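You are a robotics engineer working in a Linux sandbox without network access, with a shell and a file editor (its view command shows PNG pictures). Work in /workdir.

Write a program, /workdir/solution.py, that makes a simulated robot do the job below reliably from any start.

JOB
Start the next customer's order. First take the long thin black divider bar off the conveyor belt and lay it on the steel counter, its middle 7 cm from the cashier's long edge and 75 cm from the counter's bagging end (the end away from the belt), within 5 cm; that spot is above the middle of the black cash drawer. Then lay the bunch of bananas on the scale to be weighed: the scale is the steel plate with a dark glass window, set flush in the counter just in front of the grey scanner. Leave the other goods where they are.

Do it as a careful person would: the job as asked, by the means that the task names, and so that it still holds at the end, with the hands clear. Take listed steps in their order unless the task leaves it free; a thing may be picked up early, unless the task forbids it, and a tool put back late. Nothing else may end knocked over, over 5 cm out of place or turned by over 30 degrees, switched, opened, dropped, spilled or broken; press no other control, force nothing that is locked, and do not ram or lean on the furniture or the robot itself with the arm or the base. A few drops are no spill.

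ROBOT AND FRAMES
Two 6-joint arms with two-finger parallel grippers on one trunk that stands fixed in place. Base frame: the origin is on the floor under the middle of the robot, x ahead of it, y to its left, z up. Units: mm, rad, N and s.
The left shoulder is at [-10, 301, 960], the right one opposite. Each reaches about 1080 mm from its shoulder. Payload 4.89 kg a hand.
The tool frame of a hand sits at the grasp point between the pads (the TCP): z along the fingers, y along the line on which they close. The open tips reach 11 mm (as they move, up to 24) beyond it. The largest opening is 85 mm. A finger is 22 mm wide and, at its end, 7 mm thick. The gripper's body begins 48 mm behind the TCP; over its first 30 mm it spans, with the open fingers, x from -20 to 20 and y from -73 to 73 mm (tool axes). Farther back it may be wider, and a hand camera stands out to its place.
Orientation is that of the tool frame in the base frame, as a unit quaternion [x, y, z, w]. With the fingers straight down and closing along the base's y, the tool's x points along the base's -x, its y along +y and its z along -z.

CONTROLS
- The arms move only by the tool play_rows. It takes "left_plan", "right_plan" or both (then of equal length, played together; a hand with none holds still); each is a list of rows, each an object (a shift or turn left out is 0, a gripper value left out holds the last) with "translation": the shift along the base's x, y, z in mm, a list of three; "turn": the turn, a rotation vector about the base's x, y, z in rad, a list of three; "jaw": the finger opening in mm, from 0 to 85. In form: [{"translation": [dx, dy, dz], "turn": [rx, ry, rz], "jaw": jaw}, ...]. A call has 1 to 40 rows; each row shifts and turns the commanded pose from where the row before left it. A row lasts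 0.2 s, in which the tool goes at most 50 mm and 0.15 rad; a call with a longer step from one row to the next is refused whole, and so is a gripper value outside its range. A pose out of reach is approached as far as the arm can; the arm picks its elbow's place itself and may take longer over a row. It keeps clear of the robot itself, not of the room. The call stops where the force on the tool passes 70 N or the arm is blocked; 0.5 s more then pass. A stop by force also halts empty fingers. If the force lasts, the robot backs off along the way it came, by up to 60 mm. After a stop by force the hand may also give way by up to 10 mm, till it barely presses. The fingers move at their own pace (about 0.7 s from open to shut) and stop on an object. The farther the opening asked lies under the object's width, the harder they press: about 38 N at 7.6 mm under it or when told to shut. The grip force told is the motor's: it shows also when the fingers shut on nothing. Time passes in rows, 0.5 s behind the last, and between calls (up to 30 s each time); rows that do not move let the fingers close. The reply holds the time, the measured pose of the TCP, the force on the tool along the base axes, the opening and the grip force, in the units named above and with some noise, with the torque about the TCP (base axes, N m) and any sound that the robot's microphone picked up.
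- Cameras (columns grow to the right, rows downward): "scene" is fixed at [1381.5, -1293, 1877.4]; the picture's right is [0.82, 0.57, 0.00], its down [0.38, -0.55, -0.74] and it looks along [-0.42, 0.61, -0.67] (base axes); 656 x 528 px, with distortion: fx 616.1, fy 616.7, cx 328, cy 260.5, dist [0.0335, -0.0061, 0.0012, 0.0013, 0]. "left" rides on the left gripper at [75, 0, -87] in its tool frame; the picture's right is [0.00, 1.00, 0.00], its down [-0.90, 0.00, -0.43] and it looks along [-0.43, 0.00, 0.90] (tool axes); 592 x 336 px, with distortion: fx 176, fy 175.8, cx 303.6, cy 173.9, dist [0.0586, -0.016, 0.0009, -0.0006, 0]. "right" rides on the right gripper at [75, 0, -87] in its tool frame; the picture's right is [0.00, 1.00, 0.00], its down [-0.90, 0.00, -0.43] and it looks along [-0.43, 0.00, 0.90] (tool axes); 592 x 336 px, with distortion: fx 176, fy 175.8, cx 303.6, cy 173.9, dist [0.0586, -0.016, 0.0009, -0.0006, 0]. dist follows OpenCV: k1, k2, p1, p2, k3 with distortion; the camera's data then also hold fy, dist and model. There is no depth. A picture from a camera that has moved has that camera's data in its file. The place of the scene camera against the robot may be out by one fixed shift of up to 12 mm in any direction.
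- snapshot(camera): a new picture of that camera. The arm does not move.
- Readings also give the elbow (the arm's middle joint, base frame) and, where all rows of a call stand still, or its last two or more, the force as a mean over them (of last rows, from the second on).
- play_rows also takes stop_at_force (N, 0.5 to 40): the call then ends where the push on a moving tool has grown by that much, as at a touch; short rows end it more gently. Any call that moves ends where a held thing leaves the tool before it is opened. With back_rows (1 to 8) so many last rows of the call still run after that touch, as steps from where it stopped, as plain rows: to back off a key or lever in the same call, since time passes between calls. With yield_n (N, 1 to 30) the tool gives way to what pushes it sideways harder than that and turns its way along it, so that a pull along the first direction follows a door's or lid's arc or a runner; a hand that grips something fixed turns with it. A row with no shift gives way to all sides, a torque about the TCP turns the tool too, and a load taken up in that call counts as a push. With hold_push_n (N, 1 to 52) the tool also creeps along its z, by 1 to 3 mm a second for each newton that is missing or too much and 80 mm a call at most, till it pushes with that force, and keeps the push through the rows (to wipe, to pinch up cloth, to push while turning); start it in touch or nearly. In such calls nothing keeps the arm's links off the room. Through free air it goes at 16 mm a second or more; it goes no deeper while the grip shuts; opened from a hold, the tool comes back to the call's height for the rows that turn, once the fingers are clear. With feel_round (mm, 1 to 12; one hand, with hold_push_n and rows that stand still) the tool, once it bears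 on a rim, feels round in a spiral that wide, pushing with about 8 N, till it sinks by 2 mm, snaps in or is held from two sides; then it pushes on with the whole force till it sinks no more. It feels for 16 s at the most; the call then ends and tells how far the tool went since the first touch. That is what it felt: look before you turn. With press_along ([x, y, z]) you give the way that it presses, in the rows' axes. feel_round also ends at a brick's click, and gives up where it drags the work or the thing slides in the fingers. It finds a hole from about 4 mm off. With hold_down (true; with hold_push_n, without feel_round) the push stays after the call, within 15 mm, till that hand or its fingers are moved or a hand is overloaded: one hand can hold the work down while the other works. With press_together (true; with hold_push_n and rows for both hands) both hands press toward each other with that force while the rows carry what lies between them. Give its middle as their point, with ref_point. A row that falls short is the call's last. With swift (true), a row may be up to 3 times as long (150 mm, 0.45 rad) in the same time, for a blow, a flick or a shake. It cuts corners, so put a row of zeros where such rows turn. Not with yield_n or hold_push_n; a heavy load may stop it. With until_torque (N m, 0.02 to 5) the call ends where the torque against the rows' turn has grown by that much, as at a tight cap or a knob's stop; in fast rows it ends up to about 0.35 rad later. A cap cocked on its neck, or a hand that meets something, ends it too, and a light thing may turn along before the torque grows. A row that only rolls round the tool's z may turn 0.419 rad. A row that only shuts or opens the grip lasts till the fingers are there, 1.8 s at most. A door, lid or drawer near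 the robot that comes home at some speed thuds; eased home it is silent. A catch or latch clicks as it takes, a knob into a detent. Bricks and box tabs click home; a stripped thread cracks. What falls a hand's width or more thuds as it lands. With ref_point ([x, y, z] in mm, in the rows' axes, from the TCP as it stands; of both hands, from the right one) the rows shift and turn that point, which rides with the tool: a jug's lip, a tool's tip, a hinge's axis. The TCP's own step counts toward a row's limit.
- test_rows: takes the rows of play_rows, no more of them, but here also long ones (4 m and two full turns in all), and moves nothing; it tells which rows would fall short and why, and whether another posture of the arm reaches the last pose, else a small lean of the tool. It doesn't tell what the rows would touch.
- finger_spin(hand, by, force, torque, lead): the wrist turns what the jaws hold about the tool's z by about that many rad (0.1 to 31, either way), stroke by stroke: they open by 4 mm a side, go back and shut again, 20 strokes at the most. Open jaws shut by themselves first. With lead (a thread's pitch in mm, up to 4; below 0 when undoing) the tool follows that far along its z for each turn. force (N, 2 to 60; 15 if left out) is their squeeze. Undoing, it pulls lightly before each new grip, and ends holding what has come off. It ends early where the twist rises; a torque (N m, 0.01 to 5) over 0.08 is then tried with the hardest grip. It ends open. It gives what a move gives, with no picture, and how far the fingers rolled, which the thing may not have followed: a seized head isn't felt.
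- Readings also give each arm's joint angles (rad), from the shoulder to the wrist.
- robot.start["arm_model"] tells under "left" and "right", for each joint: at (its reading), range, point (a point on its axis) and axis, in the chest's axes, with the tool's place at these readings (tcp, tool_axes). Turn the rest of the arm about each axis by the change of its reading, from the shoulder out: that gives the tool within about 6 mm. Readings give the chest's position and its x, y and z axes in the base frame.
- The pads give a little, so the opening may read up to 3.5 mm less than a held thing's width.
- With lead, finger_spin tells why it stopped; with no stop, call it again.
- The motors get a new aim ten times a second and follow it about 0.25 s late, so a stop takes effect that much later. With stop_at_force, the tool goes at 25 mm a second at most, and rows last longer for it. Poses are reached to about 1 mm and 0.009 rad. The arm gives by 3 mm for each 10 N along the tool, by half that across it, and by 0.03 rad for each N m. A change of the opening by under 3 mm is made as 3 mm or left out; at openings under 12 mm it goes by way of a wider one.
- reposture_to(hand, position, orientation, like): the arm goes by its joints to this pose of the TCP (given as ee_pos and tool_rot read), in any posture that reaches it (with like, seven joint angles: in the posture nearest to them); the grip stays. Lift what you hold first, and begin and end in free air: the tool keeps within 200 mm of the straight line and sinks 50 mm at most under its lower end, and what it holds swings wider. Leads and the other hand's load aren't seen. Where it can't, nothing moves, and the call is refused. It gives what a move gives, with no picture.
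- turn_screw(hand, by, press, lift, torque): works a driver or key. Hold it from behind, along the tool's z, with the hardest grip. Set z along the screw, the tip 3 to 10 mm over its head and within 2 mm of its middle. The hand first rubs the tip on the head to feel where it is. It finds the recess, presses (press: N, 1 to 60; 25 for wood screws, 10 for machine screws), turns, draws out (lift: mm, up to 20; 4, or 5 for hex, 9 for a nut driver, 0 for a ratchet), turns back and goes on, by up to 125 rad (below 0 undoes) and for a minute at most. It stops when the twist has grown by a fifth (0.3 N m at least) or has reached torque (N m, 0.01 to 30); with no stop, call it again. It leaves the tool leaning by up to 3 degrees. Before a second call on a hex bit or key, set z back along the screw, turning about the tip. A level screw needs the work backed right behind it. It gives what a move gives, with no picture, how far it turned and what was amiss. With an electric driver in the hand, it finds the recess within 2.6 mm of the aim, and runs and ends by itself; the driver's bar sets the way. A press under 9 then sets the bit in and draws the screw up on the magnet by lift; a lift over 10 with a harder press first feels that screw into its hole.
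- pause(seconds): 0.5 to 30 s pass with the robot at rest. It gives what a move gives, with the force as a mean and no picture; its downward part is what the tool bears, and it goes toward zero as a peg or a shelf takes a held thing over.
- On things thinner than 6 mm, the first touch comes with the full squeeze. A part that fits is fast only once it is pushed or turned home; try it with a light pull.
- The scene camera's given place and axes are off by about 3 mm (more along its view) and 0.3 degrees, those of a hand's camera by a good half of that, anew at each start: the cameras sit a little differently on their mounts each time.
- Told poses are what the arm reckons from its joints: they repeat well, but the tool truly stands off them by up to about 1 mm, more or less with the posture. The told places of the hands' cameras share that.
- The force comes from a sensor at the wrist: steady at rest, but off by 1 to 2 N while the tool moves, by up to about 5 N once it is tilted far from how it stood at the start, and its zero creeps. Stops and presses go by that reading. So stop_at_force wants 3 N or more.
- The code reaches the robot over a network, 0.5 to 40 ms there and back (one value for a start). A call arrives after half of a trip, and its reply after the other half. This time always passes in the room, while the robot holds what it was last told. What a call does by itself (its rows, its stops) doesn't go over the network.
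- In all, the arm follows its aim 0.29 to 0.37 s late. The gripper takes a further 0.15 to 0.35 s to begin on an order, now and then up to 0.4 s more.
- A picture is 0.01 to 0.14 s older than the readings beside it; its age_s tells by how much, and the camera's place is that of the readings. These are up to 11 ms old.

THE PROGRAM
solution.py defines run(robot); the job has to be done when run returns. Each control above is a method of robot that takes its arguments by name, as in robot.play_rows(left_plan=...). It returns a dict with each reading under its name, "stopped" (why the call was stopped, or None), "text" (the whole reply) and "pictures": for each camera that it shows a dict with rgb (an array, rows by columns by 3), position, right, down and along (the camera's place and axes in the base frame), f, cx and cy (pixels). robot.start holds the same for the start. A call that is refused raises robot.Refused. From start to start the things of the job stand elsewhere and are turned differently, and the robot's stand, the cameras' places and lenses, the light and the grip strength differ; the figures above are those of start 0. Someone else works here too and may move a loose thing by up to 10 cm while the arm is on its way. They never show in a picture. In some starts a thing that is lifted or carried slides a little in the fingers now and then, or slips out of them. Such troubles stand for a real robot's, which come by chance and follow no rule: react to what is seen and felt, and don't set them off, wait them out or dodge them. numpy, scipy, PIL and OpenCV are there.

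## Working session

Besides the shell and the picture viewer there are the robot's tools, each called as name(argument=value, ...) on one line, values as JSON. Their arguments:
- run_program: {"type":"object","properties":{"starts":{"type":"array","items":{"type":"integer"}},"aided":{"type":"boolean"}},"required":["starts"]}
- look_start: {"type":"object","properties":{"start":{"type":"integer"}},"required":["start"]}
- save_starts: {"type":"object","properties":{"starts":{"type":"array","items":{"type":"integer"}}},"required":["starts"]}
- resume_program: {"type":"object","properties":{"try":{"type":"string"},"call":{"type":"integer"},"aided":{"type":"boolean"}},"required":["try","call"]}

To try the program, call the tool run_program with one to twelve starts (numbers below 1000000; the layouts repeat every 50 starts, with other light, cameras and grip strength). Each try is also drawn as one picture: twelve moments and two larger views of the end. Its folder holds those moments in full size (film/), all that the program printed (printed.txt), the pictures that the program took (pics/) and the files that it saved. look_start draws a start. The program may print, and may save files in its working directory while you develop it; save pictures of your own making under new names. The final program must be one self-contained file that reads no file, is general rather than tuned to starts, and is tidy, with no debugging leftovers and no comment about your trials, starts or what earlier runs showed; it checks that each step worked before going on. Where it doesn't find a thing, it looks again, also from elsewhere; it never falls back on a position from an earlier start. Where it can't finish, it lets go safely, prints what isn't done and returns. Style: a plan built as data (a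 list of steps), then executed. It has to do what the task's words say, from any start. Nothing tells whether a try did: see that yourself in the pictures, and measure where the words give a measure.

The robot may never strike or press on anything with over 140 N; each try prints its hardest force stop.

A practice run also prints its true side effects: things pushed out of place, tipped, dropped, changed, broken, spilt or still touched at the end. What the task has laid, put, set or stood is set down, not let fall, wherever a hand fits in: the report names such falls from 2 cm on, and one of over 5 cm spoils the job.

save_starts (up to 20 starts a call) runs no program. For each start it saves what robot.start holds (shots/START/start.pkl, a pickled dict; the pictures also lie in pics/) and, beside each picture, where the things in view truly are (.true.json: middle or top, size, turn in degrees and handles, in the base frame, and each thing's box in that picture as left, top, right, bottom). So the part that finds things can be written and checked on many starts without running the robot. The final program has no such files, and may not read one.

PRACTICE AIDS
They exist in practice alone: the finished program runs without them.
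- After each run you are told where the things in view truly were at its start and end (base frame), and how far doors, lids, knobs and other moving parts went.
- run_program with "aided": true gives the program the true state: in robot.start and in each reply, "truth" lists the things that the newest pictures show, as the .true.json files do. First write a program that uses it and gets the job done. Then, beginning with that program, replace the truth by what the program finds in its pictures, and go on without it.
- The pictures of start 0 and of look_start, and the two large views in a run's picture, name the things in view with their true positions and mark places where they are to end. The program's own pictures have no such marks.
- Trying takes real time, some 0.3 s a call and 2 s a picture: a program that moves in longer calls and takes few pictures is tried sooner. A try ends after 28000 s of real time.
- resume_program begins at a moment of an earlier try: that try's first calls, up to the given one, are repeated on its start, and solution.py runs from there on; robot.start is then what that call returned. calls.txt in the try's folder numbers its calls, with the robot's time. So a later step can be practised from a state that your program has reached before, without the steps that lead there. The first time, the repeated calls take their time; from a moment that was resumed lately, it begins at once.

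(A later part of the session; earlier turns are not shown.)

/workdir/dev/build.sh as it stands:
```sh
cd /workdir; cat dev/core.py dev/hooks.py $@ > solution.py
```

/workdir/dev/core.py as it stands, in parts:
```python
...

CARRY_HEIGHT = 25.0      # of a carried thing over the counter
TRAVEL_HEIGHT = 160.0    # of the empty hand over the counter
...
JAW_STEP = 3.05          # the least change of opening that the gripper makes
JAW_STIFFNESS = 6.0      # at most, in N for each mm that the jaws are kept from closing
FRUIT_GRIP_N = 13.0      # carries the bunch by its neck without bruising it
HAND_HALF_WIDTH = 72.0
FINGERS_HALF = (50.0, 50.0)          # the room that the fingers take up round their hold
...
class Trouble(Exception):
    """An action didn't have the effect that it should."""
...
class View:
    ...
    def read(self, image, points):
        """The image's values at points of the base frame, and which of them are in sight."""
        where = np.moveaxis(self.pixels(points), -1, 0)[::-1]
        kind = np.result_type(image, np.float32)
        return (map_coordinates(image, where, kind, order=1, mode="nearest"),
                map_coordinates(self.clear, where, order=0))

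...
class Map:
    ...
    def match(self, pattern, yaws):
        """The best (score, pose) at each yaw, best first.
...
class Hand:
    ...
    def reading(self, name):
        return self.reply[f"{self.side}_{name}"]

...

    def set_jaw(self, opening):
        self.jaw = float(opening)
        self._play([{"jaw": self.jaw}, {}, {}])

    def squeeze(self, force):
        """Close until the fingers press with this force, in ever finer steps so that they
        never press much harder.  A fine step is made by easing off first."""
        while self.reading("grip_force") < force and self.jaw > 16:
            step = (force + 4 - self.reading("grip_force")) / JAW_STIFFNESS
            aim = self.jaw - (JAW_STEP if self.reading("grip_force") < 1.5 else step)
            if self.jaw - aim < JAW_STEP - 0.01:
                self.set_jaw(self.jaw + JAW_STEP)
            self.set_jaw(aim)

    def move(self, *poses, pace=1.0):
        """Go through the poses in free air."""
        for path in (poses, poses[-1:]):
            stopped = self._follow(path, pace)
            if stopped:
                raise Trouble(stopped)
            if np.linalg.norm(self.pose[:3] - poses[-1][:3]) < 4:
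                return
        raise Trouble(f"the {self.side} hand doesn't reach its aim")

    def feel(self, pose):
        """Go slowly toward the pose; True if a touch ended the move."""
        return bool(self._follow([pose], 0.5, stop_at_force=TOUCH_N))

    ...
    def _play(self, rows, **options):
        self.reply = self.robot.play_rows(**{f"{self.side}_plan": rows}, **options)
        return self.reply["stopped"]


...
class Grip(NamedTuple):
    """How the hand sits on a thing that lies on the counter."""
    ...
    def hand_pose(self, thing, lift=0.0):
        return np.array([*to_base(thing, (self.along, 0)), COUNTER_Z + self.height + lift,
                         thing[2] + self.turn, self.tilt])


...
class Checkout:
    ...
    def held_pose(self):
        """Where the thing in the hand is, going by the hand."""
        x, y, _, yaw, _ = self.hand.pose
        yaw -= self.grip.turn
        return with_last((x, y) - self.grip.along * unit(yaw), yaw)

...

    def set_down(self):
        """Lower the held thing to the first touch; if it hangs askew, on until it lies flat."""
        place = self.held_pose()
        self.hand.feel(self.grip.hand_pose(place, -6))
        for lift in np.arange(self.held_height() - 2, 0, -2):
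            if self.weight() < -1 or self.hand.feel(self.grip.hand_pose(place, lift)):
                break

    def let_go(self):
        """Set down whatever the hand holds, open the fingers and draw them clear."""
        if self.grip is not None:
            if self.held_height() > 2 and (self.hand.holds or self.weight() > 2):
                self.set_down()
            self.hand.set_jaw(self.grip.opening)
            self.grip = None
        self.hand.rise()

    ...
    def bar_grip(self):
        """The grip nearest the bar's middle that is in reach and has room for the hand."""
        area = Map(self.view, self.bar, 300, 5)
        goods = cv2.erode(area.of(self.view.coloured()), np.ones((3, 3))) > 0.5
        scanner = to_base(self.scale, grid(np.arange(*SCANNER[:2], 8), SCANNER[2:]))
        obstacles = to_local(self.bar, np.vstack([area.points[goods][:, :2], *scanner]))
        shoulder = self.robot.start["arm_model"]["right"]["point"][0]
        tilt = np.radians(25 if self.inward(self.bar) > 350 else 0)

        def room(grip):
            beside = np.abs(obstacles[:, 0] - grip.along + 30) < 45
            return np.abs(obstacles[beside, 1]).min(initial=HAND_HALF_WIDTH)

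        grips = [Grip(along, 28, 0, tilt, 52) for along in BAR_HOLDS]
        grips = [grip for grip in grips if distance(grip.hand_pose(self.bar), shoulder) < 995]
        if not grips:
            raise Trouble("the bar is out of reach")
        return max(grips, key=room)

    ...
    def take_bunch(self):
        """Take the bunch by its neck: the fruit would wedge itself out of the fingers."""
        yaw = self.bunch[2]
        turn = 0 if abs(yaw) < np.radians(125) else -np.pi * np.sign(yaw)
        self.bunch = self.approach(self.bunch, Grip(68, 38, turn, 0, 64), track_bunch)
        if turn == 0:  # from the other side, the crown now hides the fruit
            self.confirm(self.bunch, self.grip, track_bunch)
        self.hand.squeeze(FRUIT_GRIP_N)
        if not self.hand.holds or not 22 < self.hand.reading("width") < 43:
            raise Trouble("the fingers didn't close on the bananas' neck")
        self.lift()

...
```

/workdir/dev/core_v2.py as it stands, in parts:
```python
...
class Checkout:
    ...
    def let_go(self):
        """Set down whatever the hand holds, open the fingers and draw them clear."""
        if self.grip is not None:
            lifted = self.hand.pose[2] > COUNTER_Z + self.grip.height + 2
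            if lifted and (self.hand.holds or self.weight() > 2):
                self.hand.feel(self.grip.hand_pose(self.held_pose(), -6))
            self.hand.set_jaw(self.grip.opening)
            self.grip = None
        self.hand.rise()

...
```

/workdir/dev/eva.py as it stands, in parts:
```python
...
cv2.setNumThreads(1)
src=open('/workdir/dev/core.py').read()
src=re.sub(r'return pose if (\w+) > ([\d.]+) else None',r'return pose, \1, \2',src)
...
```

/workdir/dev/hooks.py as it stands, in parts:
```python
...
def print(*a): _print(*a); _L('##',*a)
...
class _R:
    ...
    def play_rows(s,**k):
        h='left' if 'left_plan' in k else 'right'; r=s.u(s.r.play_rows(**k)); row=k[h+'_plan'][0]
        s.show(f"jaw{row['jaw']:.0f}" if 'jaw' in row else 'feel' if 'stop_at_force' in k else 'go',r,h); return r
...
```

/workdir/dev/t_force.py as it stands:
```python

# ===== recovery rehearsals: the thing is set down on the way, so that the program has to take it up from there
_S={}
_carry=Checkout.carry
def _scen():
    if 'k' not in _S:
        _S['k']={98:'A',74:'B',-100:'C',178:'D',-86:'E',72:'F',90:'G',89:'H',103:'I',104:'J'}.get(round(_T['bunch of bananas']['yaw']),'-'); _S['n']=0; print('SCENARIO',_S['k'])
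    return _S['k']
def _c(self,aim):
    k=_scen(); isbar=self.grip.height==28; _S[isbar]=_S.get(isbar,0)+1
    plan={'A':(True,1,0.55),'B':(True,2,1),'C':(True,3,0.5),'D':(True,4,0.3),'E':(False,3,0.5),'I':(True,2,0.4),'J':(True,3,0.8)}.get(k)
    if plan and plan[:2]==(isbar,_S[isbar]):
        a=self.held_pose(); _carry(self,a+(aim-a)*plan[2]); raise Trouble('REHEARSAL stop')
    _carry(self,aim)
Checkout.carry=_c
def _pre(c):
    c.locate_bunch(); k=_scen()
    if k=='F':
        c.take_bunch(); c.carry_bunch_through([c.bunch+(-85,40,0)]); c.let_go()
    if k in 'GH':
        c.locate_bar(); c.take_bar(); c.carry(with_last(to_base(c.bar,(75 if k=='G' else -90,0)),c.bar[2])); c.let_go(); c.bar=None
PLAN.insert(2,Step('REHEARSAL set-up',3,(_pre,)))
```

```bash
cd /workdir && sed -E 's/ +/ /g; s/; the commanded.*//' runs/019_start6/log.txt | cut -c1-220 | sed -n 22,62p; echo ======; sed -E 's/ q \[[^]]*\]//; s/ +/ /g; s/; the commanded.*//' runs/019_start8/log.txt | sed -n '/done: lay the div/,$p' | grep -vE '^jaw(4|5|6)[0-9] .* 0\.[0-9] *$' | cut -c1-150
```

```text
feel 30.1 [1021.3, -572.7, 897.3] F [-2.1, -0.8, 0.6] w 51.9 0.0 q [-0.293, 1.131, 0.0, 0.613, 2.185, 1.583, 0.024] 
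pause 31.1 [1020.9, -572.9, 897.8] F [-2.1, -0.8, 0.8] w 52.3 0.2 q [-0.293, 1.129, 0.0, 0.616, 2.187, 1.583, 0.023] 
jaw0 33.0 [1020.7, -573.0, 898.0] F [-2.1, -0.7, 0.9] w 28.1 33.5 q [-0.293, 1.127, 0.0, 0.618, 2.189, 1.583, 0.023] 
go 34.7 [1020.6, -573.0, 922.9] F [-1.2, -1.4, -1.0] w 28.1 33.5 q [-0.293, 1.121, 0.0, 0.562, 2.11, 1.581, 0.024] 
>> find_bunch scene [ 645. -176. 100.] err [-0.9 -3.2 2.1] true [ 642. -176. 98.] 0.2s
go 37.5 [894.7, -530.2, 923.1] F [-1.2, -1.4, -0.8] w 28.1 33.7 q [-0.286, 0.742, 0.0, 1.29, 2.471, 1.585, 0.037] 
## lay the divider bar on the counter: REHEARSAL stop
feel 39.6 [895.1, -530.0, 897.9] F [-2.5, -0.3, 2.1] w 28.1 34.0 q [-0.286, 0.77, 0.0, 1.311, 2.524, 1.587, 0.038] stopped in row 2 (right hand): the force on the tool changed by as much as was asked
jaw52 41.3 [895.1, -530.0, 898.0] F [-1.0, -1.0, 0.9] w 51.9 0.0 q [-0.286, 0.77, 0.0, 1.311, 2.524, 1.587, 0.038] 
go 42.9 [868.9, -520.8, 1030.1] F [-1.3, -0.5, 0.5] w 52.3 0.0 q [-0.283, 0.586, 0.0, 1.262, 2.285, 1.593, 0.038] 
>> find_bunch scene [ 645. -176. 100.] err [-0.7 -3. 1.9] true [ 642. -176. 98.] 0.2s
go 46.6 [590.4, -176.8, 1134.1] F [-0.3, -1.3, 0.0] w 51.9 0.0 q [0.22, 0.054, 0.0, 1.625, 1.936, 1.62, 0.215] 
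jaw85 48.5 [590.3, -176.7, 1134.1] F [-0.4, -1.0, 0.1] w 85.0 0.2 q [0.22, 0.054, 0.0, 1.625, 1.936, 1.62, 0.215] 
>> find_bunch [ 642. -177. 98.] err [-1.3 0.6 -0.3] true [ 642. -176. 98.] 0.2s
go 52.1 [840.9, -552.9, 1111.4] F [-1.9, -0.6, 0.1] w 85.0 0.0 q [-0.396, 0.459, 0.0, 1.272, 2.199, 1.386, -0.354] 
>> find_bar [ 962. -553. 342.] err [-0.8 1.1 -0.3] true [ 962. -552. 162.] 1.6s
jaw52 55.7 [841.0, -552.6, 1111.7] F [-2.0, -0.4, 0.4] w 52.3 0.0 q [-0.396, 0.459, 0.0, 1.272, 2.201, 1.386, -0.354] 
go 57.4 [869.8, -522.1, 957.3] F [-1.7, -0.7, 0.6] w 51.9 0.0 q [-0.284, 0.651, 0.0, 1.347, 2.428, 1.588, 0.033] 
>> track_bar [ 961. -554. -19.] err [ 0.2 2.3 -0.8] true [ 962. -552. 162.] 0.0s
feel 60.8 [895.3, -531.9, 897.9] F [-1.1, -0.8, 1.1] w 51.9 0.1 q [-0.29, 0.771, 0.0, 1.302, 2.508, 1.583, 0.03] 
pause 61.9 [895.3, -532.1, 897.7] F [-1.1, -0.8, 1.0] w 51.9 0.1 q [-0.29, 0.771, 0.0, 1.302, 2.51, 1.583, 0.03] 
jaw0 63.8 [895.3, -532.1, 897.9] F [-1.4, -0.3, 0.9] w 28.1 33.5 q [-0.29, 0.771, 0.0, 1.302, 2.508, 1.583, 0.03] 
go 65.5 [895.3, -532.3, 922.7] F [-1.4, -1.2, -1.1] w 28.1 33.9 q [-0.29, 0.744, 0.0, 1.286, 2.468, 1.585, 0.03] 
>> find_bunch scene [ 645. -176. 100.] err [-0.6 -3.1 2.1] true [ 642. -176. 98.] 0.2s
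go 68.0 [791.5, -496.1, 922.5] F [-0.4, -0.6, 0.2] w 28.1 33.7 q [-0.279, 0.524, 0.0, 1.669, 2.63, 1.593, 0.047] 
go 71.9 [490.9, -396.8, 922.9] F [-0.9, -0.4, -0.5] w 28.1 33.7 q [-0.239, -0.122, 0.0, 2.496, 2.808, 1.611, 0.084] 
go 77.0 [512.9, -349.6, 923.6] F [0.4, 0.1, 0.0] w 28.1 34.3 q [0.084, 0.122, 0.0, 2.093, 2.176, 2.007, 1.665] 
go 81.9 [513.1, 46.5, 924.5] F [-0.1, 0.8, 1.4] w 0.0 26.4 q [0.716, 0.63, 0.0, 1.281, 1.611, 1.904, 2.339] stopped in row 21 (right hand): the force on the tool passed its limit at 70 N (the readings are from after the 
## lay the divider bar on the counter: stopped in row 21 (right hand): the force on the tool passed its limit at 70 N (the readings are from after the stop)
pause 82.9 [513.4, 46.8, 924.3] F [-0.1, 0.2, 1.4] w 0.0 26.6 q [0.716, 0.632, 0.0, 1.279, 1.613, 1.906, 2.339] 
jaw52 85.0 [513.3, 46.8, 924.5] F [0.0, 0.3, 1.3] w 52.3 0.0 q [0.716, 0.63, 0.0, 1.279, 1.611, 1.906, 2.339] 
go 86.5 [513.6, 74.2, 1029.6] F [1.1, 0.5, -0.2] w 52.3 0.1 q [0.742, 0.634, 0.0, 0.997, 1.321, 1.888, 2.361] 
>> find_bunch scene [ 646. -176. 99.] err [-0.2 -3.5 1.1] true [ 642. -176. 98.] 0.2s
go 90.5 [591.1, -175.8, 1135.5] F [-1.1, -0.5, 0.7] w 52.3 0.1 q [0.223, 0.056, 0.0, 1.62, 1.934, 1.627, 0.216] 
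jaw85 92.4 [590.9, -175.8, 1135.2] F [-0.6, -0.6, 0.3] w 85.0 0.0 q [0.223, 0.056, 0.0, 1.621, 1.934, 1.627, 0.216] 
>> find_bunch [ 642. -177. 98.] err [-1.4 0.2 -0.3] true [ 642. -176. 98.] 0.2s
go 94.6 [521.7, -23.5, 1134.6] F [-0.9, -0.4, 0.3] w 85.0 0.0 q [0.541, 0.138, 0.0, 1.524, 1.89, 1.705, 0.527] 
>> find_bar [528. -55. 86.] err [0.3 0.1 0. ] true [528. -55. 86.] 1.6s
jaw52 98.2 [521.9, -23.6, 1134.7] F [-0.5, -0.2, 0.0] w 52.3 0.0 q [0.541, 0.136, 0.0, 1.525, 1.89, 1.703, 0.527] 
go 102.2 [533.3, 15.6, 962.6] F [0.2, 0.2, 0.8] w 52.3 0.1 q [0.532, 0.401, 0.0, 1.553, 1.951, 1.567, 2.169] 
>> track_bar [528. -53. -94.] err [ 1.8 0.3 -0. ] true [528. -55. 86.] 0.0s
======
## done: lay the divider bar on the counter
>> find_bunch scene [ 584. -211. 260.] err [ 0.3 -6.6 0. ] true [ 591. -212. -100.] 0.2s
go 155.8 [529.1, -212.1, 1134.8] F [-0.5, -0.1, 0.7] w 85.2 0.1 
>> find_bunch [ 592. -211. 261.] err [-0.9 0.5 1. ] true [ 591. -212. -100.] 0.2s
go 162.0 [581.6, -277.4, 972.7] F [0.3, 0.4, 0.8] w 63.9 0.1 
>> track_bunch None err None true [ 563. -156. -103.] 0.0s
## lay the bananas on the scale: it no longer lies where it was seen
go 163.3 [581.2, -278.1, 1030.2] F [0.4, 0.1, 0.1] w 64.4 0.1 
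>> find_bunch scene [ 551. -148. 255.] err [ -1.3 -12.4 -1.7] true [ 563. -152. -103.] 0.2s
go 167.4 [496.0, -147.9, 1135.3] F [-0.3, -0.2, 1.0] w 64.4 0.1 
jaw85 169.1 [496.0, -147.8, 1135.3] F [-0.2, -0.1, 1.1] w 85.2 0.0 
>> find_bunch [ 564. -152. 257.] err [-0.2 0.7 0.4] true [ 563. -152. -103.] 0.2s
go 175.3 [549.2, -217.8, 972.2] F [0.3, -0.1, 0.8] w 63.9 0.1 
>> track_bunch [ 565. -151. -103.] err [-1. 1.4 0.2] true [ 563. -152. -103.] 0.0s
feel 178.6 [549.5, -217.7, 907.8] F [0.5, 0.1, 0.8] w 63.9 0.1 
pause 179.6 [549.5, -217.7, 908.0] F [0.0, 0.3, 0.8] w 63.9 0.1 
>> track_bunch [ 565. -153. -103.] err [ 0.8 2. -0.2] true [ 563. -152. -103.] 0.0s
jaw37 191.0 [549.3, -217.7, 908.0] F [-0.9, -0.2, 0.8] w 37.2 0.6 
jaw34 192.5 [549.0, -218.2, 907.5] F [0.8, -0.7, 0.6] w 33.2 4.2 
jaw37 193.8 [549.1, -217.9, 907.8] F [0.2, 0.4, 0.5] w 36.7 0.1 
jaw31 196.2 [549.8, -217.3, 908.9] F [0.7, 0.7, 0.4] w 41.1 0.0 stopped in row 3 (right hand): the held thing left the tool
jaw28 197.4 [549.7, -217.9, 908.0] F [0.6, -0.9, 0.6] w 30.4 8.7 
jaw31 199.4 [549.7, -217.6, 908.4] F [0.3, 0.3, -0.2] w 31.6 0.8 
jaw27 201.0 [549.6, -217.8, 907.8] F [0.3, -0.8, 0.2] w 29.6 10.8 
jaw30 202.9 [549.8, -217.6, 908.9] F [-0.1, -0.5, 0.6] w 30.8 3.3 
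jaw26 205.5 [549.9, -217.5, 908.2] F [-0.3, -1.2, 0.0] w 29.2 15.0 
go 208.0 [550.0, -217.8, 934.0] F [0.3, 0.3, -5.6] w 29.6 22.5 
pause 209.1 [550.0, -218.0, 934.2] F [0.4, -0.2, -5.6] w 29.6 15.0 
go 211.7 [598.9, -360.9, 935.7] F [0.3, 1.5, 2.7] w 26.0 0.2 stopped in row 9 (right hand): the held thing left the tool
## lay the bananas on the scale: stopped in row 9 (right hand): the held thing left the tool
pause 212.7 [598.9, -360.6, 936.0] F [0.3, 1.3, 2.5] w 25.7 0.6 
go 216.7 [598.0, -361.1, 1029.7] F [0.4, 0.5, 0.3] w 63.9 0.0 
>> find_bunch scene [ 575. -258. 270.] err [-2.2 -5.7 0.7] true [ 581. -260. -91.] 0.2s
go 221.1 [520.2, -257.3, 1135.5] F [-0.2, -0.2, 0.4] w 63.9 0.0 
jaw85 223.0 [520.2, -257.2, 1135.5] F [-0.5, -0.2, 0.5] w 85.2 0.0 
>> find_bunch [ 582. -260. 269.] err [-0.1 1.2 0. ] true [ 581. -260. -91.] 0.2s
go 229.0 [581.8, -328.6, 973.0] F [0.4, 0.0, 0.4] w 64.4 0.2 
>> track_bunch [ 583. -259. -91.] err [-0.8 2. -0.5] true [ 581. -260. -91.] 0.0s
feel 232.3 [581.2, -327.2, 908.7] F [0.5, 0.4, 0.6] w 64.4 0.0 
pause 233.3 [581.2, -327.2, 908.8] F [0.4, 0.6, 0.4] w 64.4 0.0 
>> track_bunch [ 583. -261. -92.] err [ 0.5 2.5 -0.8] true [ 581. -260. -91.] 0.0s
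jaw37 244.8 [580.9, -327.4, 909.0] F [-0.4, -0.3, 0.6] w 36.4 1.0 
jaw34 246.6 [581.2, -327.4, 908.3] F [-0.4, -1.4, -0.4] w 34.0 4.2 
jaw37 247.9 [581.3, -327.2, 908.4] F [0.3, 0.8, 0.4] w 36.7 0.0 
jaw31 250.5 [581.2, -327.5, 908.3] F [0.2, 0.4, -1.4] w 33.2 6.5 
jaw34 251.7 [581.3, -327.5, 908.4] F [0.1, 0.4, -4.6] w 33.2 6.7 
jaw30 253.4 [581.9, -326.9, 908.0] F [0.3, 0.4, 0.1] w 31.6 10.3 
jaw33 256.2 [581.7, -327.2, 909.1] F [0.9, -0.2, 0.7] w 32.5 0.1 
jaw29 259.5 [580.9, -326.9, 908.4] F [0.8, -0.4, 0.5] w 30.4 7.8 
jaw32 262.3 [580.8, -327.1, 909.0] F [0.7, -0.9, 1.5] w 32.0 1.4 
jaw27 264.0 [580.8, -327.2, 908.3] F [-0.1, -0.3, 0.6] w 29.9 13.2 
go 265.6 [581.3, -327.2, 933.1] F [0.2, 0.0, -5.3] w 29.9 13.3 
pause 266.6 [581.3, -327.3, 933.0] F [0.0, -0.1, -4.9] w 29.6 12.9 
go 269.3 [646.8, -470.7, 934.7] F [0.0, 1.6, 1.6] w 27.2 0.0 stopped in row 9 (right hand): the held thing left the tool
## lay the bananas on the scale: stopped in row 9 (right hand): the held thing left the tool
pause 270.3 [646.5, -470.3, 935.0] F [-0.1, 1.0, 2.3] w 27.2 0.2 
go 273.5 [646.5, -471.3, 1030.0] F [0.0, 0.1, 0.5] w 64.4 0.0 
>> find_bunch scene [ 611. -375. 272.] err [-0.1 -7.7 0.1] true [ 619. -375. -88.] 0.3s
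go 277.5 [556.4, -374.7, 1135.0] F [0.3, -0.2, 0.6] w 64.4 0.0 
jaw85 279.1 [557.1, -374.1, 1135.1] F [0.0, -0.1, 0.9] w 85.2 0.1 
>> find_bunch [ 620. -375. 273.] err [-0.2 1.5 1.2] true [ 618. -375. -88.] 0.2s
go 284.7 [623.1, -443.1, 972.5] F [0.6, 0.4, 0.8] w 64.4 0.0 
>> track_bunch [ 620. -375. -88.] err [-0.3 2.1 0.3] true [ 618. -375. -88.] 0.0s
feel 288.0 [623.1, -442.8, 908.9] F [0.0, 0.0, 0.6] w 64.4 0.1 
pause 289.0 [623.1, -442.8, 908.9] F [0.2, 0.3, 0.5] w 64.4 0.1 
>> track_bunch [ 621. -376. -88.] err [0.9 2.8 0. ] true [ 618. -375. -88.] 0.0s
jaw37 300.4 [622.8, -443.0, 909.0] F [-1.1, -0.9, 0.7] w 36.4 0.5 
jaw34 302.1 [622.6, -443.4, 908.8] F [-0.6, -1.6, -0.1] w 34.0 4.8 
jaw37 304.0 [623.4, -442.5, 908.8] F [0.6, 0.8, 0.6] w 37.2 0.0 
jaw31 305.7 [623.3, -442.8, 908.4] F [0.3, -1.5, 0.5] w 33.2 5.6 
jaw35 306.9 [623.3, -442.8, 908.4] F [0.3, -1.5, -0.9] w 33.2 4.9 
jaw30 310.2 [623.0, -443.5, 907.9] F [0.4, 0.1, -3.4] w 32.0 6.9 
jaw33 313.4 [622.7, -443.7, 907.1] F [0.0, 0.9, 0.3] w 33.2 0.1 
jaw28 315.3 [623.3, -443.2, 906.3] F [0.3, 0.6, 0.7] w 30.4 12.1 
jaw31 317.2 [623.1, -443.4, 907.3] F [-0.2, -0.1, 1.3] w 31.6 1.5 
jaw27 318.9 [623.1, -443.9, 906.2] F [0.3, 0.2, 0.6] w 29.6 10.7 
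jaw30 320.8 [622.8, -443.8, 907.0] F [-0.2, -0.1, 0.4] w 30.8 2.9 
jaw26 322.5 [622.9, -443.6, 906.2] F [-0.9, -0.9, 0.6] w 28.7 11.2 
jaw29 324.4 [622.9, -443.7, 907.5] F [-0.8, -0.4, 1.0] w 28.7 24.9 
jaw25 324.9 [622.8, -443.5, 907.5] F [-0.2, 0.4, 0.7] w 38.8 1.1 stopped in row 1 (right hand): the held thing left the tool
jaw22 326.2 [622.9, -444.3, 907.0] F [0.9, 0.0, 0.4] w 27.2 23.3 
go 327.9 [622.9, -444.1, 933.0] F [0.2, 0.6, -4.8] w 27.2 18.0 
pause 328.9 [622.9, -444.1, 933.0] F [0.2, 0.5, -5.0] w 27.2 17.2 
go 330.4 [656.7, -484.9, 932.6] F [-0.3, 0.4, -5.2] w 27.5 18.0 
pause 331.4 [657.2, -484.7, 933.5] F [0.0, 0.4, -5.1] w 27.5 18.0 
go 336.0 [595.1, -450.5, 933.3] F [0.2, 0.1, -4.6] w 27.5 18.0 
pause 337.0 [595.1, -450.5, 933.2] F [0.5, 0.3, -5.0] w 27.5 18.1 
go 340.6 [808.4, -451.6, 932.0] F [0.2, 0.5, -5.1] w 27.5 26.0 
feel 342.0 [808.2, -451.7, 920.3] F [-0.2, 0.0, -4.5] w 27.5 25.5 stopped in row 2 (right hand): the force on the tool changed by as much as was asked
pause 343.0 [808.2, -451.8, 920.5] F [-0.2, 0.5, -4.6] w 27.5 25.6 
feel 343.9 [808.7, -451.7, 920.1] F [-0.5, -0.8, -0.4] w 27.5 25.1 
pause 344.9 [808.6, -451.7, 919.9] F [0.2, -0.3, 0.0] w 27.5 25.5 
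feel 346.0 [808.5, -451.3, 919.4] F [-0.3, -0.8, -1.8] w 26.4 22.2 stopped in row 1 (right hand): the force on the tool changed by as much as was aske
go 349.1 [808.6, -451.2, 1030.0] F [0.0, 0.3, 0.5] w 63.9 0.0 
>> find_bunch scene [ 865. -419. 207.] err [ 4.7 -3. -0.7] true [ 871. -419. -152.] 0.3s
go 354.9 [760.3, -419.2, 1115.2] F [-0.5, -0.3, 1.1] w 63.9 0.1 
jaw85 356.6 [760.3, -419.1, 1115.4] F [-0.4, -0.6, 1.0] w 85.2 0.0 
>> find_bunch [ 874. -419. 208.] err [-2.5 1.1 0.4] true [ 871. -419. -152.] 0.5s
## done: lay the bananas on the scale
go 360.6 [469.2, 1.3, 1134.4] F [-0.5, -0.1, 1.4] w 85.2 0.1 
>> find_bar [473. -0. 90.] err [-0.4 1.1 -0. ] true [474. 0. 90.] 1.6s
## done: see that the bar is still in its place
```

```bash
cd /workdir && grep -E ' (209|212|270|322|324|326|337|340)\.[0-9] s' runs/019_start8/calls.txt; cat > solution.py <<'E'
def run(robot):
    r = robot.start
    print(r["time_s"], r["right_width"], r["right_grip_force"], r["right_ee_pos"])
    robot.play_rows(right_plan=[{"jaw": 64}, {}, {}])
    raise SystemExit
E
python3 - <<'E'
import re,glob
for f in sorted(glob.glob('/workdir/runs/009_start4/log.txt')+glob.glob('/workdir/runs/01[789]*/log.txt')):
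    L=open(f).read().split('\n'); out=[];on=False
    for l in L:
        if 'track_bunch' in l: on=True
        m=re.match(r'(jaw\d+|go|pause|feel) .* w ([\d.]+) ([\d.]+)',l)
        if m and on:
            if m[1] in('jaw64','jaw85'): on=False; out.append('|'); continue
            if m[1].startswith('jaw'):
                if float(m[3])>0.45 or int(m[1][3:])<36: out.append(f"{m[1][3:]}:{float(m[3]):.0f}")
            elif m[1]=='go' and float(m[2])<45: out.append(f"g{float(m[3]):.0f}")
    print(f[14:-8],' '.join(out))
E
```

```text
127 209.1 s pause
129 212.7 s pause
163 270.3 s pause
195 322.5 s play_rows
196 324.4 s play_rows
197 324.9 s play_rows
198 326.2 s play_rows
204 337.0 s pause
205 340.6 s play_rows
009_start4 37:1 34:0 31:9 28:8 25:13 22:17 g17 g18 g19 g18 g18 |
017_start107 | 34:0 30:5 34:0 29:11 g11 g9 g5 g6 |
017_start158 37:1 34:0 30:5 34:0 29:7 32:7 27:9 31:4 26:11 30:4 26:12 g12 g11 g10 g10 |
017_start209 34:2 31:5 34:4 30:9 33:1 29:7 32:0 27:9 30:3 26:10 29:4 25:11 g11 g0 | 37:1 34:5 37:4 32:4 35:5 30:8 33:1 29:7 32:0 28:8 31:3 26:10 29:5 25:12 g10 g9 g10 g9 |
017_start260 34:3 32:6 35:0 30:6 33:7 28:10 31:10 28:10 31:10 27:13 g12 g12 g11 g12 |
017_start4 34:2 31:5 34:0 30:7 33:0 28:8 31:1 27:10 30:3 26:14 g13 g13 g13 g13 g13 |
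017_start56 | 37:1 34:3 32:5 35:5 30:8 33:0 29:8 32:0 28:10 31:3 27:10 30:4 26:12 g12 g12 g11 g11 |
018_start13 43:2 40:1 37:1 34:4 37:4 32:6 35:2 30:6 33:1 28:9 31:7 27:9 30:2 25:11 28:5 24:12 27:6 23:12 26:9 23:15 g12 g12 g13 g12 |
018_start15 | 34:3 31:2 34:0 29:8 32:7 27:11 30:4 26:12 29:6 25:14 g15 g15 g15 g14 |
018_start20 37:0 34:2 31:5 34:0 29:10 32:10 28:13 g12 g12 g11 g13 |
018_start21 | 37:1 34:0 30:4 34:0 28:13 g12 g11 g12 g11 |
018_start23 | 34:2 31:4 34:4 29:10 32:0 28:11 31:3 27:11 30:4 26:15 g14 g15 g17 g18 g17 |
018_start26 34:3 31:6 34:0 29:7 32:6 28:11 31:2 27:13 30:11 26:15 g15 g15 g14 g12 |
019_start10 | 37:1 34:6 32:8 35:14 30:7 33:6 28:7 32:2 27:12 30:4 26:12 29:5 25:13 28:6 25:17 g14 g18 | 37:2 34:0 31:2 34:0 29:9 32:1 27:12 30:3 26:12 30:4 26:14 g14 g14 | 37:4 34:9 37:2 33:10 36:4 32:10 35:3 31:4 34:0 28:10 31:1 27:12 30:4 26:11 29:4 25:13 29:7 25:13 28:6 24:14 g13 g13 g12 g12 |
019_start26 37:1 34:2 31:3 34:0 29:10 32:1 27:11 30:3 26:16 g16 g15 g14 g13 |
019_start6 | 34:3 31:6 34:6 29:12 32:1 29:8 32:8 27:11 30:4 26:13 g13 g12 g14 g14 |
019_start7 37:1 34:7 37:7 32:10 35:10 31:15 g10 g9 g8 g8 |
019_start8 | 37:1 34:4 31:0 28:9 31:1 27:11 30:3 26:15 g22 g0 | 37:1 34:4 31:6 34:7 30:10 33:0 29:8 32:1 27:13 g13 g0 | 37:0 34:5 31:6 35:5 30:7 33:0 28:12 31:2 27:11 30:3 26:11 29:25 25:1 22:23 g18 g18 g18 g26 |
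019_start9 37:1 34:6 37:6 32:7 35:3 30:9 33:4 29:8 32:1 27:9 30:3 26:11 29:6 25:11 28:6 24:11 27:8 23:12 26:8 22:12 25:10 21:13 24:9 21:16 g18 g18 g18 g17 | 34:0 30:4 34:4 28:7 31:2 27:9 30:4 25:11 28:6 24:12 27:9 23:13 26:9 23:12 26:10 22:13 g13 g14 |
```

```bash
cd /workdir && cat > solution.py <<'E'
def run(robot):
    r = robot.start
    print(r["time_s"], r["right_width"], r["right_grip_force"], r["right_ee_pos"])
E
```

```text
(no output)
```

resume_program(try="019_start8", call=195, aided=true)

```text
start 8: the program ran to its end; ended at 322 s after 0 calls; force stops 0; side effects: bananas is still touched; picture: runs/020_start8/film.png
truly, at the start (base frame, mm): lane divider bar middle [1038.0, -593.0, 884.0], turned 162.0 degrees; front strip top [535.0, 0.0, 870.0], turned -90.0 degrees; bunch of bananas middle [591.0, -212.0, 903.0], turned -100.0 degrees; scale top [860.0, -417.0, 870.0], turned -90.0 degrees; lane light switch middle [421.0, -504.0, 766.0], turned to 12.0 degrees (shut -12.0, open 12.0); crumpled receipt middle [571.0, -700.0, 885.0], turned -90.0 degrees; belt switch middle [421.0, -418.0, 764.0], turned to -12.0 degrees (shut -12.0, open 12.0); till power switch middle [421.0, -332.0, 766.0], turned to 12.0 degrees (shut -12.0, open 12.0); grey bank card middle [715.0, -110.0, 870.0], turned -96.0 degrees; ink pad middle [335.0, -790.0, 878.0], turned 0.0 degrees; cash drawer middle [527.0, 6.0, 752.0], slid to 0.0 (shut 0.0, open 310.0); tomato soup can middle [820.0, 90.0, 920.0], turned -65.0 degrees; baked beans can middle [800.0, 180.0, 925.0], turned -90.0 degrees; printer test key middle [160.0, -834.0, 996.0], slid to -0.0 (shut 0.0, open 2.0); tomato soup can middle [850.0, -10.0, 920.0], turned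 -110.0 degrees; sweet corn can middle [840.0, -110.0, 925.0], turned -85.0 degrees
truly, at the end (base frame, mm): lane divider bar middle [474.0, 0.0, 884.0], turned 90.0 degrees; front strip top [535.0, 0.0, 870.0], turned -90.0 degrees; bunch of bananas middle [622.0, -373.0, 904.0], turned -89.0 degrees; scale top [860.0, -417.0, 870.0], turned -90.0 degrees; blue gift card middle [755.0, -245.0, 870.0], turned -70.0 degrees; scale platter middle [866.0, -417.0, 864.0], slid to 0.0 (shut 0.0, open 8.0); crumpled receipt middle [571.0, -700.0, 885.0], turned -90.0 degrees; coupon slip middle [895.0, -245.0, 870.0], its own corners [[862.0, -198.0, 870.0], [845.0, -274.0, 870.0], [928.0, -292.0, 870.0], [945.0, -216.0, 870.0]], 100% lying open; grey bank card middle [715.0, -110.0, 870.0], turned -96.0 degrees; sweet corn can middle [840.0, -110.0, 925.0], turned -85.0 degrees
truly, parts that move: lane light switch turns from -12 (shut) to 12 (open) degrees: 12 at the start, 12 to 12 on the way, 12 at the end; belt switch turns from -12 (shut) to 12 (open) degrees: -12 at the start, -12 to -12 on the way, -12 at the end; till power switch turns from -12 (shut) to 12 (open) degrees: 12 at the start, 12 to 12 on the way, 12 at the end; cash drawer slides from 0 (shut) to 310 (open) mm: 0 at the start, 0 to 0 on the way, 0 at the end; printer test key slides from 0 (shut) to 2 (open) mm: -0 at the start, -0 to -0 on the way, -0 at the end; scale platter slides from 0 (shut) to 8 (open) mm: 0 at the start, 0 to 0 on the way, 0 at the end; enter key slides from 0 (shut) to 3 (open) mm: -0 at the start, -0 to -0 on the way, -0 at the end; clear key slides from 0 (shut) to 3 (open) mm: -0 at the start, -0 to -0 on the way, -0 at the end
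322.5 28.7 11.6 [623.0, -443.5, 906.4]
```

resume_program(try="019_start8", call=197, aided=true)

```text
start 8: the program ran to its end; ended at 325 s after 0 calls; force stops 0; side effects: bananas is still touched; picture: runs/021_start8/film.png
truly, at the start (base frame, mm): lane divider bar middle [1038.0, -593.0, 884.0], turned 162.0 degrees; front strip top [535.0, 0.0, 870.0], turned -90.0 degrees; bunch of bananas middle [591.0, -212.0, 903.0], turned -100.0 degrees; scale top [860.0, -417.0, 870.0], turned -90.0 degrees; lane light switch middle [421.0, -504.0, 766.0], turned to 12.0 degrees (shut -12.0, open 12.0); crumpled receipt middle [571.0, -700.0, 885.0], turned -90.0 degrees; belt switch middle [421.0, -418.0, 764.0], turned to -12.0 degrees (shut -12.0, open 12.0); till power switch middle [421.0, -332.0, 766.0], turned to 12.0 degrees (shut -12.0, open 12.0); grey bank card middle [715.0, -110.0, 870.0], turned -96.0 degrees; ink pad middle [335.0, -790.0, 878.0], turned 0.0 degrees; cash drawer middle [527.0, 6.0, 752.0], slid to 0.0 (shut 0.0, open 310.0); tomato soup can middle [820.0, 90.0, 920.0], turned -65.0 degrees; baked beans can middle [800.0, 180.0, 925.0], turned -90.0 degrees; printer test key middle [160.0, -834.0, 996.0], slid to -0.0 (shut 0.0, open 2.0); tomato soup can middle [850.0, -10.0, 920.0], turned -110.0 degrees; sweet corn can middle [840.0, -110.0, 925.0], turned -85.0 degrees
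truly, at the end (base frame, mm): lane divider bar middle [474.0, 0.0, 884.0], turned 90.0 degrees; front strip top [535.0, 0.0, 870.0], turned -90.0 degrees; bunch of bananas middle [623.0, -372.0, 903.0], turned -90.0 degrees; scale top [860.0, -417.0, 870.0], turned -90.0 degrees; blue gift card middle [755.0, -245.0, 870.0], turned -70.0 degrees; scale platter middle [866.0, -417.0, 864.0], slid to 0.0 (shut 0.0, open 8.0); crumpled receipt middle [571.0, -700.0, 885.0], turned -90.0 degrees; coupon slip middle [895.0, -245.0, 870.0], its own corners [[862.0, -198.0, 870.0], [845.0, -274.0, 870.0], [928.0, -292.0, 870.0], [945.0, -216.0, 870.0]], 100% lying open; grey bank card middle [715.0, -110.0, 870.0], turned -96.0 degrees; sweet corn can middle [840.0, -110.0, 925.0], turned -85.0 degrees
truly, parts that move: lane light switch turns from -12 (shut) to 12 (open) degrees: 12 at the start, 12 to 12 on the way, 12 at the end; belt switch turns from -12 (shut) to 12 (open) degrees: -12 at the start, -12 to -12 on the way, -12 at the end; till power switch turns from -12 (shut) to 12 (open) degrees: 12 at the start, 12 to 12 on the way, 12 at the end; cash drawer slides from 0 (shut) to 310 (open) mm: 0 at the start, 0 to 0 on the way, 0 at the end; printer test key slides from 0 (shut) to 2 (open) mm: -0 at the start, -0 to -0 on the way, -0 at the end; scale platter slides from 0 (shut) to 8 (open) mm: 0 at the start, 0 to 0 on the way, 0 at the end
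324.9 38.8 1.1 [623.0, -443.5, 907.5]
```

resume_program(try="019_start8", call=204, aided=true)

```text
start 8: the program ran to its end; ended at 337 s after 0 calls; force stops 0; side effects: bananas is still touched; picture: runs/022_start8/film.png
truly, at the start (base frame, mm): lane divider bar middle [1038.0, -593.0, 884.0], turned 162.0 degrees; front strip top [535.0, 0.0, 870.0], turned -90.0 degrees; bunch of bananas middle [591.0, -212.0, 903.0], turned -100.0 degrees; scale top [860.0, -417.0, 870.0], turned -90.0 degrees; lane light switch middle [421.0, -504.0, 766.0], turned to 12.0 degrees (shut -12.0, open 12.0); crumpled receipt middle [571.0, -700.0, 885.0], turned -90.0 degrees; belt switch middle [421.0, -418.0, 764.0], turned to -12.0 degrees (shut -12.0, open 12.0); till power switch middle [421.0, -332.0, 766.0], turned to 12.0 degrees (shut -12.0, open 12.0); grey bank card middle [715.0, -110.0, 870.0], turned -96.0 degrees; ink pad middle [335.0, -790.0, 878.0], turned 0.0 degrees; cash drawer middle [527.0, 6.0, 752.0], slid to 0.0 (shut 0.0, open 310.0); tomato soup can middle [820.0, 90.0, 920.0], turned -65.0 degrees; baked beans can middle [800.0, 180.0, 925.0], turned -90.0 degrees; printer test key middle [160.0, -834.0, 996.0], slid to -0.0 (shut 0.0, open 2.0); tomato soup can middle [850.0, -10.0, 920.0], turned -110.0 degrees; sweet corn can middle [840.0, -110.0, 925.0], turned -85.0 degrees
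truly, at the end (base frame, mm): lane divider bar middle [474.0, 0.0, 884.0], turned 90.0 degrees; front strip top [535.0, 0.0, 870.0], turned -90.0 degrees; bunch of bananas middle [657.0, -417.0, 928.0], turned -150.0 degrees; scale top [860.0, -417.0, 870.0], turned -90.0 degrees; crumpled receipt middle [571.0, -700.0, 885.0], turned -90.0 degrees; blue gift card middle [755.0, -245.0, 870.0], turned -70.0 degrees; scale platter middle [866.0, -417.0, 864.0], slid to 0.0 (shut 0.0, open 8.0); grey bank card middle [715.0, -110.0, 870.0], turned -96.0 degrees; coupon slip middle [895.0, -245.0, 870.0], its own corners [[862.0, -198.0, 870.0], [845.0, -274.0, 870.0], [928.0, -292.0, 870.0], [945.0, -216.0, 870.0]], 100% lying open; sweet corn can middle [840.0, -110.0, 925.0], turned -85.0 degrees; ink pad middle [335.0, -790.0, 878.0], turned 0.0 degrees
truly, parts that move: lane light switch turns from -12 (shut) to 12 (open) degrees: 12 at the start, 12 to 12 on the way, 12 at the end; belt switch turns from -12 (shut) to 12 (open) degrees: -12 at the start, -12 to -12 on the way, -12 at the end; till power switch turns from -12 (shut) to 12 (open) degrees: 12 at the start, 12 to 12 on the way, 12 at the end; cash drawer slides from 0 (shut) to 310 (open) mm: 0 at the start, 0 to 0 on the way, 0 at the end; printer test key slides from 0 (shut) to 2 (open) mm: -0 at the start, -0 to -0 on the way, -0 at the end; scale platter slides from 0 (shut) to 8 (open) mm: 0 at the start, 0 to 0 on the way, 0 at the end
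337.0 27.2 18.1 [595.2, -450.3, 933.2]
```

resume_program(try="019_start8", call=205, aided=true)

```text
start 8: the program ran to its end; ended at 340 s after 0 calls; force stops 0; side effects: bananas is still touched; picture: runs/023_start8/film.png
truly, at the start (base frame, mm): lane divider bar middle [1038.0, -593.0, 884.0], turned 162.0 degrees; front strip top [535.0, 0.0, 870.0], turned -90.0 degrees; bunch of bananas middle [591.0, -212.0, 903.0], turned -100.0 degrees; scale top [860.0, -417.0, 870.0], turned -90.0 degrees; lane light switch middle [421.0, -504.0, 766.0], turned to 12.0 degrees (shut -12.0, open 12.0); crumpled receipt middle [571.0, -700.0, 885.0], turned -90.0 degrees; belt switch middle [421.0, -418.0, 764.0], turned to -12.0 degrees (shut -12.0, open 12.0); till power switch middle [421.0, -332.0, 766.0], turned to 12.0 degrees (shut -12.0, open 12.0); grey bank card middle [715.0, -110.0, 870.0], turned -96.0 degrees; ink pad middle [335.0, -790.0, 878.0], turned 0.0 degrees; cash drawer middle [527.0, 6.0, 752.0], slid to 0.0 (shut 0.0, open 310.0); tomato soup can middle [820.0, 90.0, 920.0], turned -65.0 degrees; baked beans can middle [800.0, 180.0, 925.0], turned -90.0 degrees; printer test key middle [160.0, -834.0, 996.0], slid to -0.0 (shut 0.0, open 2.0); tomato soup can middle [850.0, -10.0, 920.0], turned -110.0 degrees; sweet corn can middle [840.0, -110.0, 925.0], turned -85.0 degrees
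truly, at the end (base frame, mm): lane divider bar middle [474.0, 0.0, 884.0], turned 90.0 degrees; front strip top [535.0, 0.0, 870.0], turned -90.0 degrees; bunch of bananas middle [870.0, -418.0, 927.0], turned -150.0 degrees; scale top [860.0, -417.0, 870.0], turned -90.0 degrees; scale platter middle [866.0, -417.0, 864.0], slid to 0.0 (shut 0.0, open 8.0); blue gift card middle [755.0, -245.0, 870.0], turned -70.0 degrees; coupon slip middle [895.0, -245.0, 870.0], its own corners [[862.0, -198.0, 870.0], [845.0, -274.0, 870.0], [928.0, -292.0, 870.0], [945.0, -216.0, 870.0]], 100% lying open; cracker box middle [996.0, -733.0, 915.0], turned -108.0 degrees; sweet corn can middle [840.0, -110.0, 925.0], turned -85.0 degrees; crumpled receipt middle [571.0, -700.0, 885.0], turned -90.0 degrees; grey bank card middle [715.0, -110.0, 870.0], turned -96.0 degrees; apple middle [970.0, -115.0, 903.0], turned -90.0 degrees; screen lead middle [1173.0, -376.0, 1019.0]; tomato soup can middle [850.0, -10.0, 920.0], turned -110.0 degrees
truly, parts that move: lane light switch turns from -12 (shut) to 12 (open) degrees: 12 at the start, 12 to 12 on the way, 12 at the end; belt switch turns from -12 (shut) to 12 (open) degrees: -12 at the start, -12 to -12 on the way, -12 at the end; till power switch turns from -12 (shut) to 12 (open) degrees: 12 at the start, 12 to 12 on the way, 12 at the end; cash drawer slides from 0 (shut) to 310 (open) mm: 0 at the start, 0 to 0 on the way, 0 at the end; printer test key slides from 0 (shut) to 2 (open) mm: -0 at the start, -0 to -0 on the way, -0 at the end; scale platter slides from 0 (shut) to 8 (open) mm: 0 at the start, 0 to 0 on the way, 0 at the end
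339.9 27.2 17.6 [808.0, -450.8, 932.2]
```

resume_program(try="019_start8", call=207, aided=true)

```text
start 8: the program ran to its end; ended at 343 s after 0 calls; force stops 0; side effects: bananas is still touched; picture: runs/024_start8/film.png
truly, at the start (base frame, mm): lane divider bar middle [1038.0, -593.0, 884.0], turned 162.0 degrees; front strip top [535.0, 0.0, 870.0], turned -90.0 degrees; bunch of bananas middle [591.0, -212.0, 903.0], turned -100.0 degrees; scale top [860.0, -417.0, 870.0], turned -90.0 degrees; lane light switch middle [421.0, -504.0, 766.0], turned to 12.0 degrees (shut -12.0, open 12.0); crumpled receipt middle [571.0, -700.0, 885.0], turned -90.0 degrees; belt switch middle [421.0, -418.0, 764.0], turned to -12.0 degrees (shut -12.0, open 12.0); till power switch middle [421.0, -332.0, 766.0], turned to 12.0 degrees (shut -12.0, open 12.0); grey bank card middle [715.0, -110.0, 870.0], turned -96.0 degrees; ink pad middle [335.0, -790.0, 878.0], turned 0.0 degrees; cash drawer middle [527.0, 6.0, 752.0], slid to 0.0 (shut 0.0, open 310.0); tomato soup can middle [820.0, 90.0, 920.0], turned -65.0 degrees; baked beans can middle [800.0, 180.0, 925.0], turned -90.0 degrees; printer test key middle [160.0, -834.0, 996.0], slid to -0.0 (shut 0.0, open 2.0); tomato soup can middle [850.0, -10.0, 920.0], turned -110.0 degrees; sweet corn can middle [840.0, -110.0, 925.0], turned -85.0 degrees
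truly, at the end (base frame, mm): lane divider bar middle [474.0, 0.0, 884.0], turned 90.0 degrees; front strip top [535.0, 0.0, 870.0], turned -90.0 degrees; bunch of bananas middle [871.0, -419.0, 905.0], turned -151.0 degrees; scale top [860.0, -417.0, 870.0], turned -90.0 degrees; scale platter middle [866.0, -417.0, 864.0], slid to 0.0 (shut 0.0, open 8.0); blue gift card middle [755.0, -245.0, 870.0], turned -70.0 degrees; coupon slip middle [895.0, -245.0, 870.0], its own corners [[862.0, -198.0, 870.0], [845.0, -274.0, 870.0], [928.0, -292.0, 870.0], [945.0, -216.0, 870.0]], 100% lying open; cracker box middle [996.0, -733.0, 915.0], turned -108.0 degrees; crumpled receipt middle [571.0, -700.0, 885.0], turned -90.0 degrees; sweet corn can middle [840.0, -110.0, 925.0], turned -85.0 degrees; grey bank card middle [715.0, -110.0, 870.0], turned -96.0 degrees; apple middle [970.0, -115.0, 903.0], turned -90.0 degrees; screen lead middle [1173.0, -376.0, 1019.0]; tomato soup can middle [850.0, -10.0, 920.0], turned -110.0 degrees
truly, parts that move: lane light switch turns from -12 (shut) to 12 (open) degrees: 12 at the start, 12 to 12 on the way, 12 at the end; belt switch turns from -12 (shut) to 12 (open) degrees: -12 at the start, -12 to -12 on the way, -12 at the end; till power switch turns from -12 (shut) to 12 (open) degrees: 12 at the start, 12 to 12 on the way, 12 at the end; cash drawer slides from 0 (shut) to 310 (open) mm: 0 at the start, 0 to 0 on the way, 0 at the end; printer test key slides from 0 (shut) to 2 (open) mm: -0 at the start, -0 to -0 on the way, -0 at the end; scale platter slides from 0 (shut) to 8 (open) mm: 0 at the start, 0 to 0.1 on the way, 0 at the end
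342.7 27.5 18.3 [808.4, -451.8, 909.4]
```

```bash
cd /workdir && python3 - <<'E'
p='/workdir/dev/core.py'
s=open(p).read()
def rep(a,b):
    global s
    assert s.count(a)==1,(s.count(a),a)
    s=s.replace(a,b)
i=s.index("    def set_down(self):"); j=s.index("    def let_go(self):")
s=s[:i]+s[j:]
rep("                self.set_down()\n","                self.hand.feel(self.grip.hand_pose(self.held_pose(), -6))\n")
i=s.index("    def set_jaw(self"); j=s.index("    def move(self")
s=s[:i]+'''    def set_jaw(self, opening):
        """Drive the jaws to an opening; gives why that was cut short, if it was."""
        self.jaw = float(opening)
        return self._play([{"jaw": self.jaw}, {}, {}])

    def squeeze(self, opening, force):
        """Close to this opening, or until the fingers press with this force, in ever finer steps
        so that they never press much harder.  A fine step is made by easing off first."""
        while self.reading("grip_force") < force and self.jaw > opening + 0.5:
            pressing = self.reading("grip_force")
            step = JAW_STEP if pressing < 1.5 else (force + 4 - pressing) / JAW_STIFFNESS
            aims = [max(self.jaw - step, opening)]
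            if self.jaw - aims[0] < JAW_STEP - 0.01:
                aims.insert(0, self.jaw + JAW_STEP)
            if any(self.set_jaw(aim) for aim in aims):
                raise Trouble("it slipped as the fingers closed")

'''+s[j:]
rep("FRUIT_GRIP_N = 13.0      # carries the bunch by its neck without bruising it\n",
    "FRUIT_GRIP_N = 13.0      # as hard as the bananas' neck is pressed\n"
    "FRUIT_JAW = 27.0         # carries them, and doesn't bruise them if they shift in the fingers\n")
rep("self.hand.squeeze(FRUIT_GRIP_N)","self.hand.squeeze(FRUIT_JAW, FRUIT_GRIP_N)")
open(p,'w').write(s)
E
sh dev/build.sh
for f in runs/009*/log.txt runs/01[789]*/log.txt; do awk -v f=$f '/^go/{g=$0} /^## lay the divider bar.*(left the tool|slipped|limit)/{w=1; h=g} w&&/>> find_bar/{sub(/ q \[[^]]*\].*/,"",h); sub(/.*true/,"true"); print f, h, $0; w=0}' $f; done
```

```text
runs/009_start4/log.txt go 35.6 [869.0, -524.0, 923.8] F [0.5, 1.4, 2.3] w 0.0 21.7 true [ 975. -554.  161.] 1.9s
runs/018_start23/log.txt go 48.8 [457.5, -92.4, 924.4] F [-1.5, -0.8, 3.9] w 0.0 20.8 true [ 452. -208.   92.] 1.7s
runs/018_start23/log.txt go 82.4 [473.3, 71.4, 922.6] F [-0.6, -1.0, 0.2] w 27.7 1.7 true [473.   1.  88.] 1.7s
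runs/019_start6/log.txt go 81.9 [513.1, 46.5, 924.5] F [-0.1, 0.8, 1.4] w 0.0 26.4 true [528. -55.  86.] 1.6s
runs/019_start8/log.txt go 74.7 [462.8, -360.1, 923.4] F [0.2, -0.1, 0.5] w 21.6 2.0 true [ 504. -416.  125.] 1.5s
runs/019_start8/log.txt go 108.9 [459.2, 15.8, 923.5] F [0.2, -0.5, 0.7] w 0.0 22.5 true [ 458. -112.   89.] 1.6s
runs/019_start9/log.txt go 49.8 [474.9, -146.5, 924.1] F [0.6, 0.5, 0.1] w 0.0 14.3 true [ 475. -289.   92.] 1.6s
runs/019_start9/log.txt go 79.5 [475.1, -118.9, 923.0] F [1.1, -0.4, 0.2] w 0.0 18.0 true [ 469. -256.   87.] 1.6s
```

```bash
cd /workdir && python3 - <<'E'
p='/workdir/dev/core.py'
s=open(p).read()
def rep(a,b):
    global s
    assert s.count(a)==1,(s.count(a),a)
    s=s.replace(a,b)
rep("CARRY_HEIGHT = 25.0 ","CARRY_HEIGHT = 28.0 ")
rep("Grip(along, 28, 0, tilt, 52)","Grip(along, 30, 0, tilt, 52)")
open(p,'w').write(s)
E
sed -i 's/self.grip.height==28/self.grip.height==30/' dev/t_force.py; sh dev/build.sh dev/t_force.py; for d in runs/019_start26 runs/019_start10; do echo -n "$d: "; grep -E '^>>.*bunch|done: (lay the div|REH)' $d/log.txt | sed -E 's/.*true \[([^]]*)\].*/\1/; s/## done: lay.*/BARDONE/; s/ +/ /g' | uniq | tr '\n' '|'; echo; done
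```

```text
runs/019_start26:  607. -227. 178.|## done: REHEARSAL set-up| 607. -227. 178.|BARDONE| 607. -227. 178.| 871. -417. 178.|
runs/019_start10:  592. -237. 72.| 637. -200. 72.| 639. -197. 72.|## done: REHEARSAL set-up| 549. -160. 70.| 599. -168. 68.|BARDONE| 599. -168. 68.| 869. -475. 147.|
```

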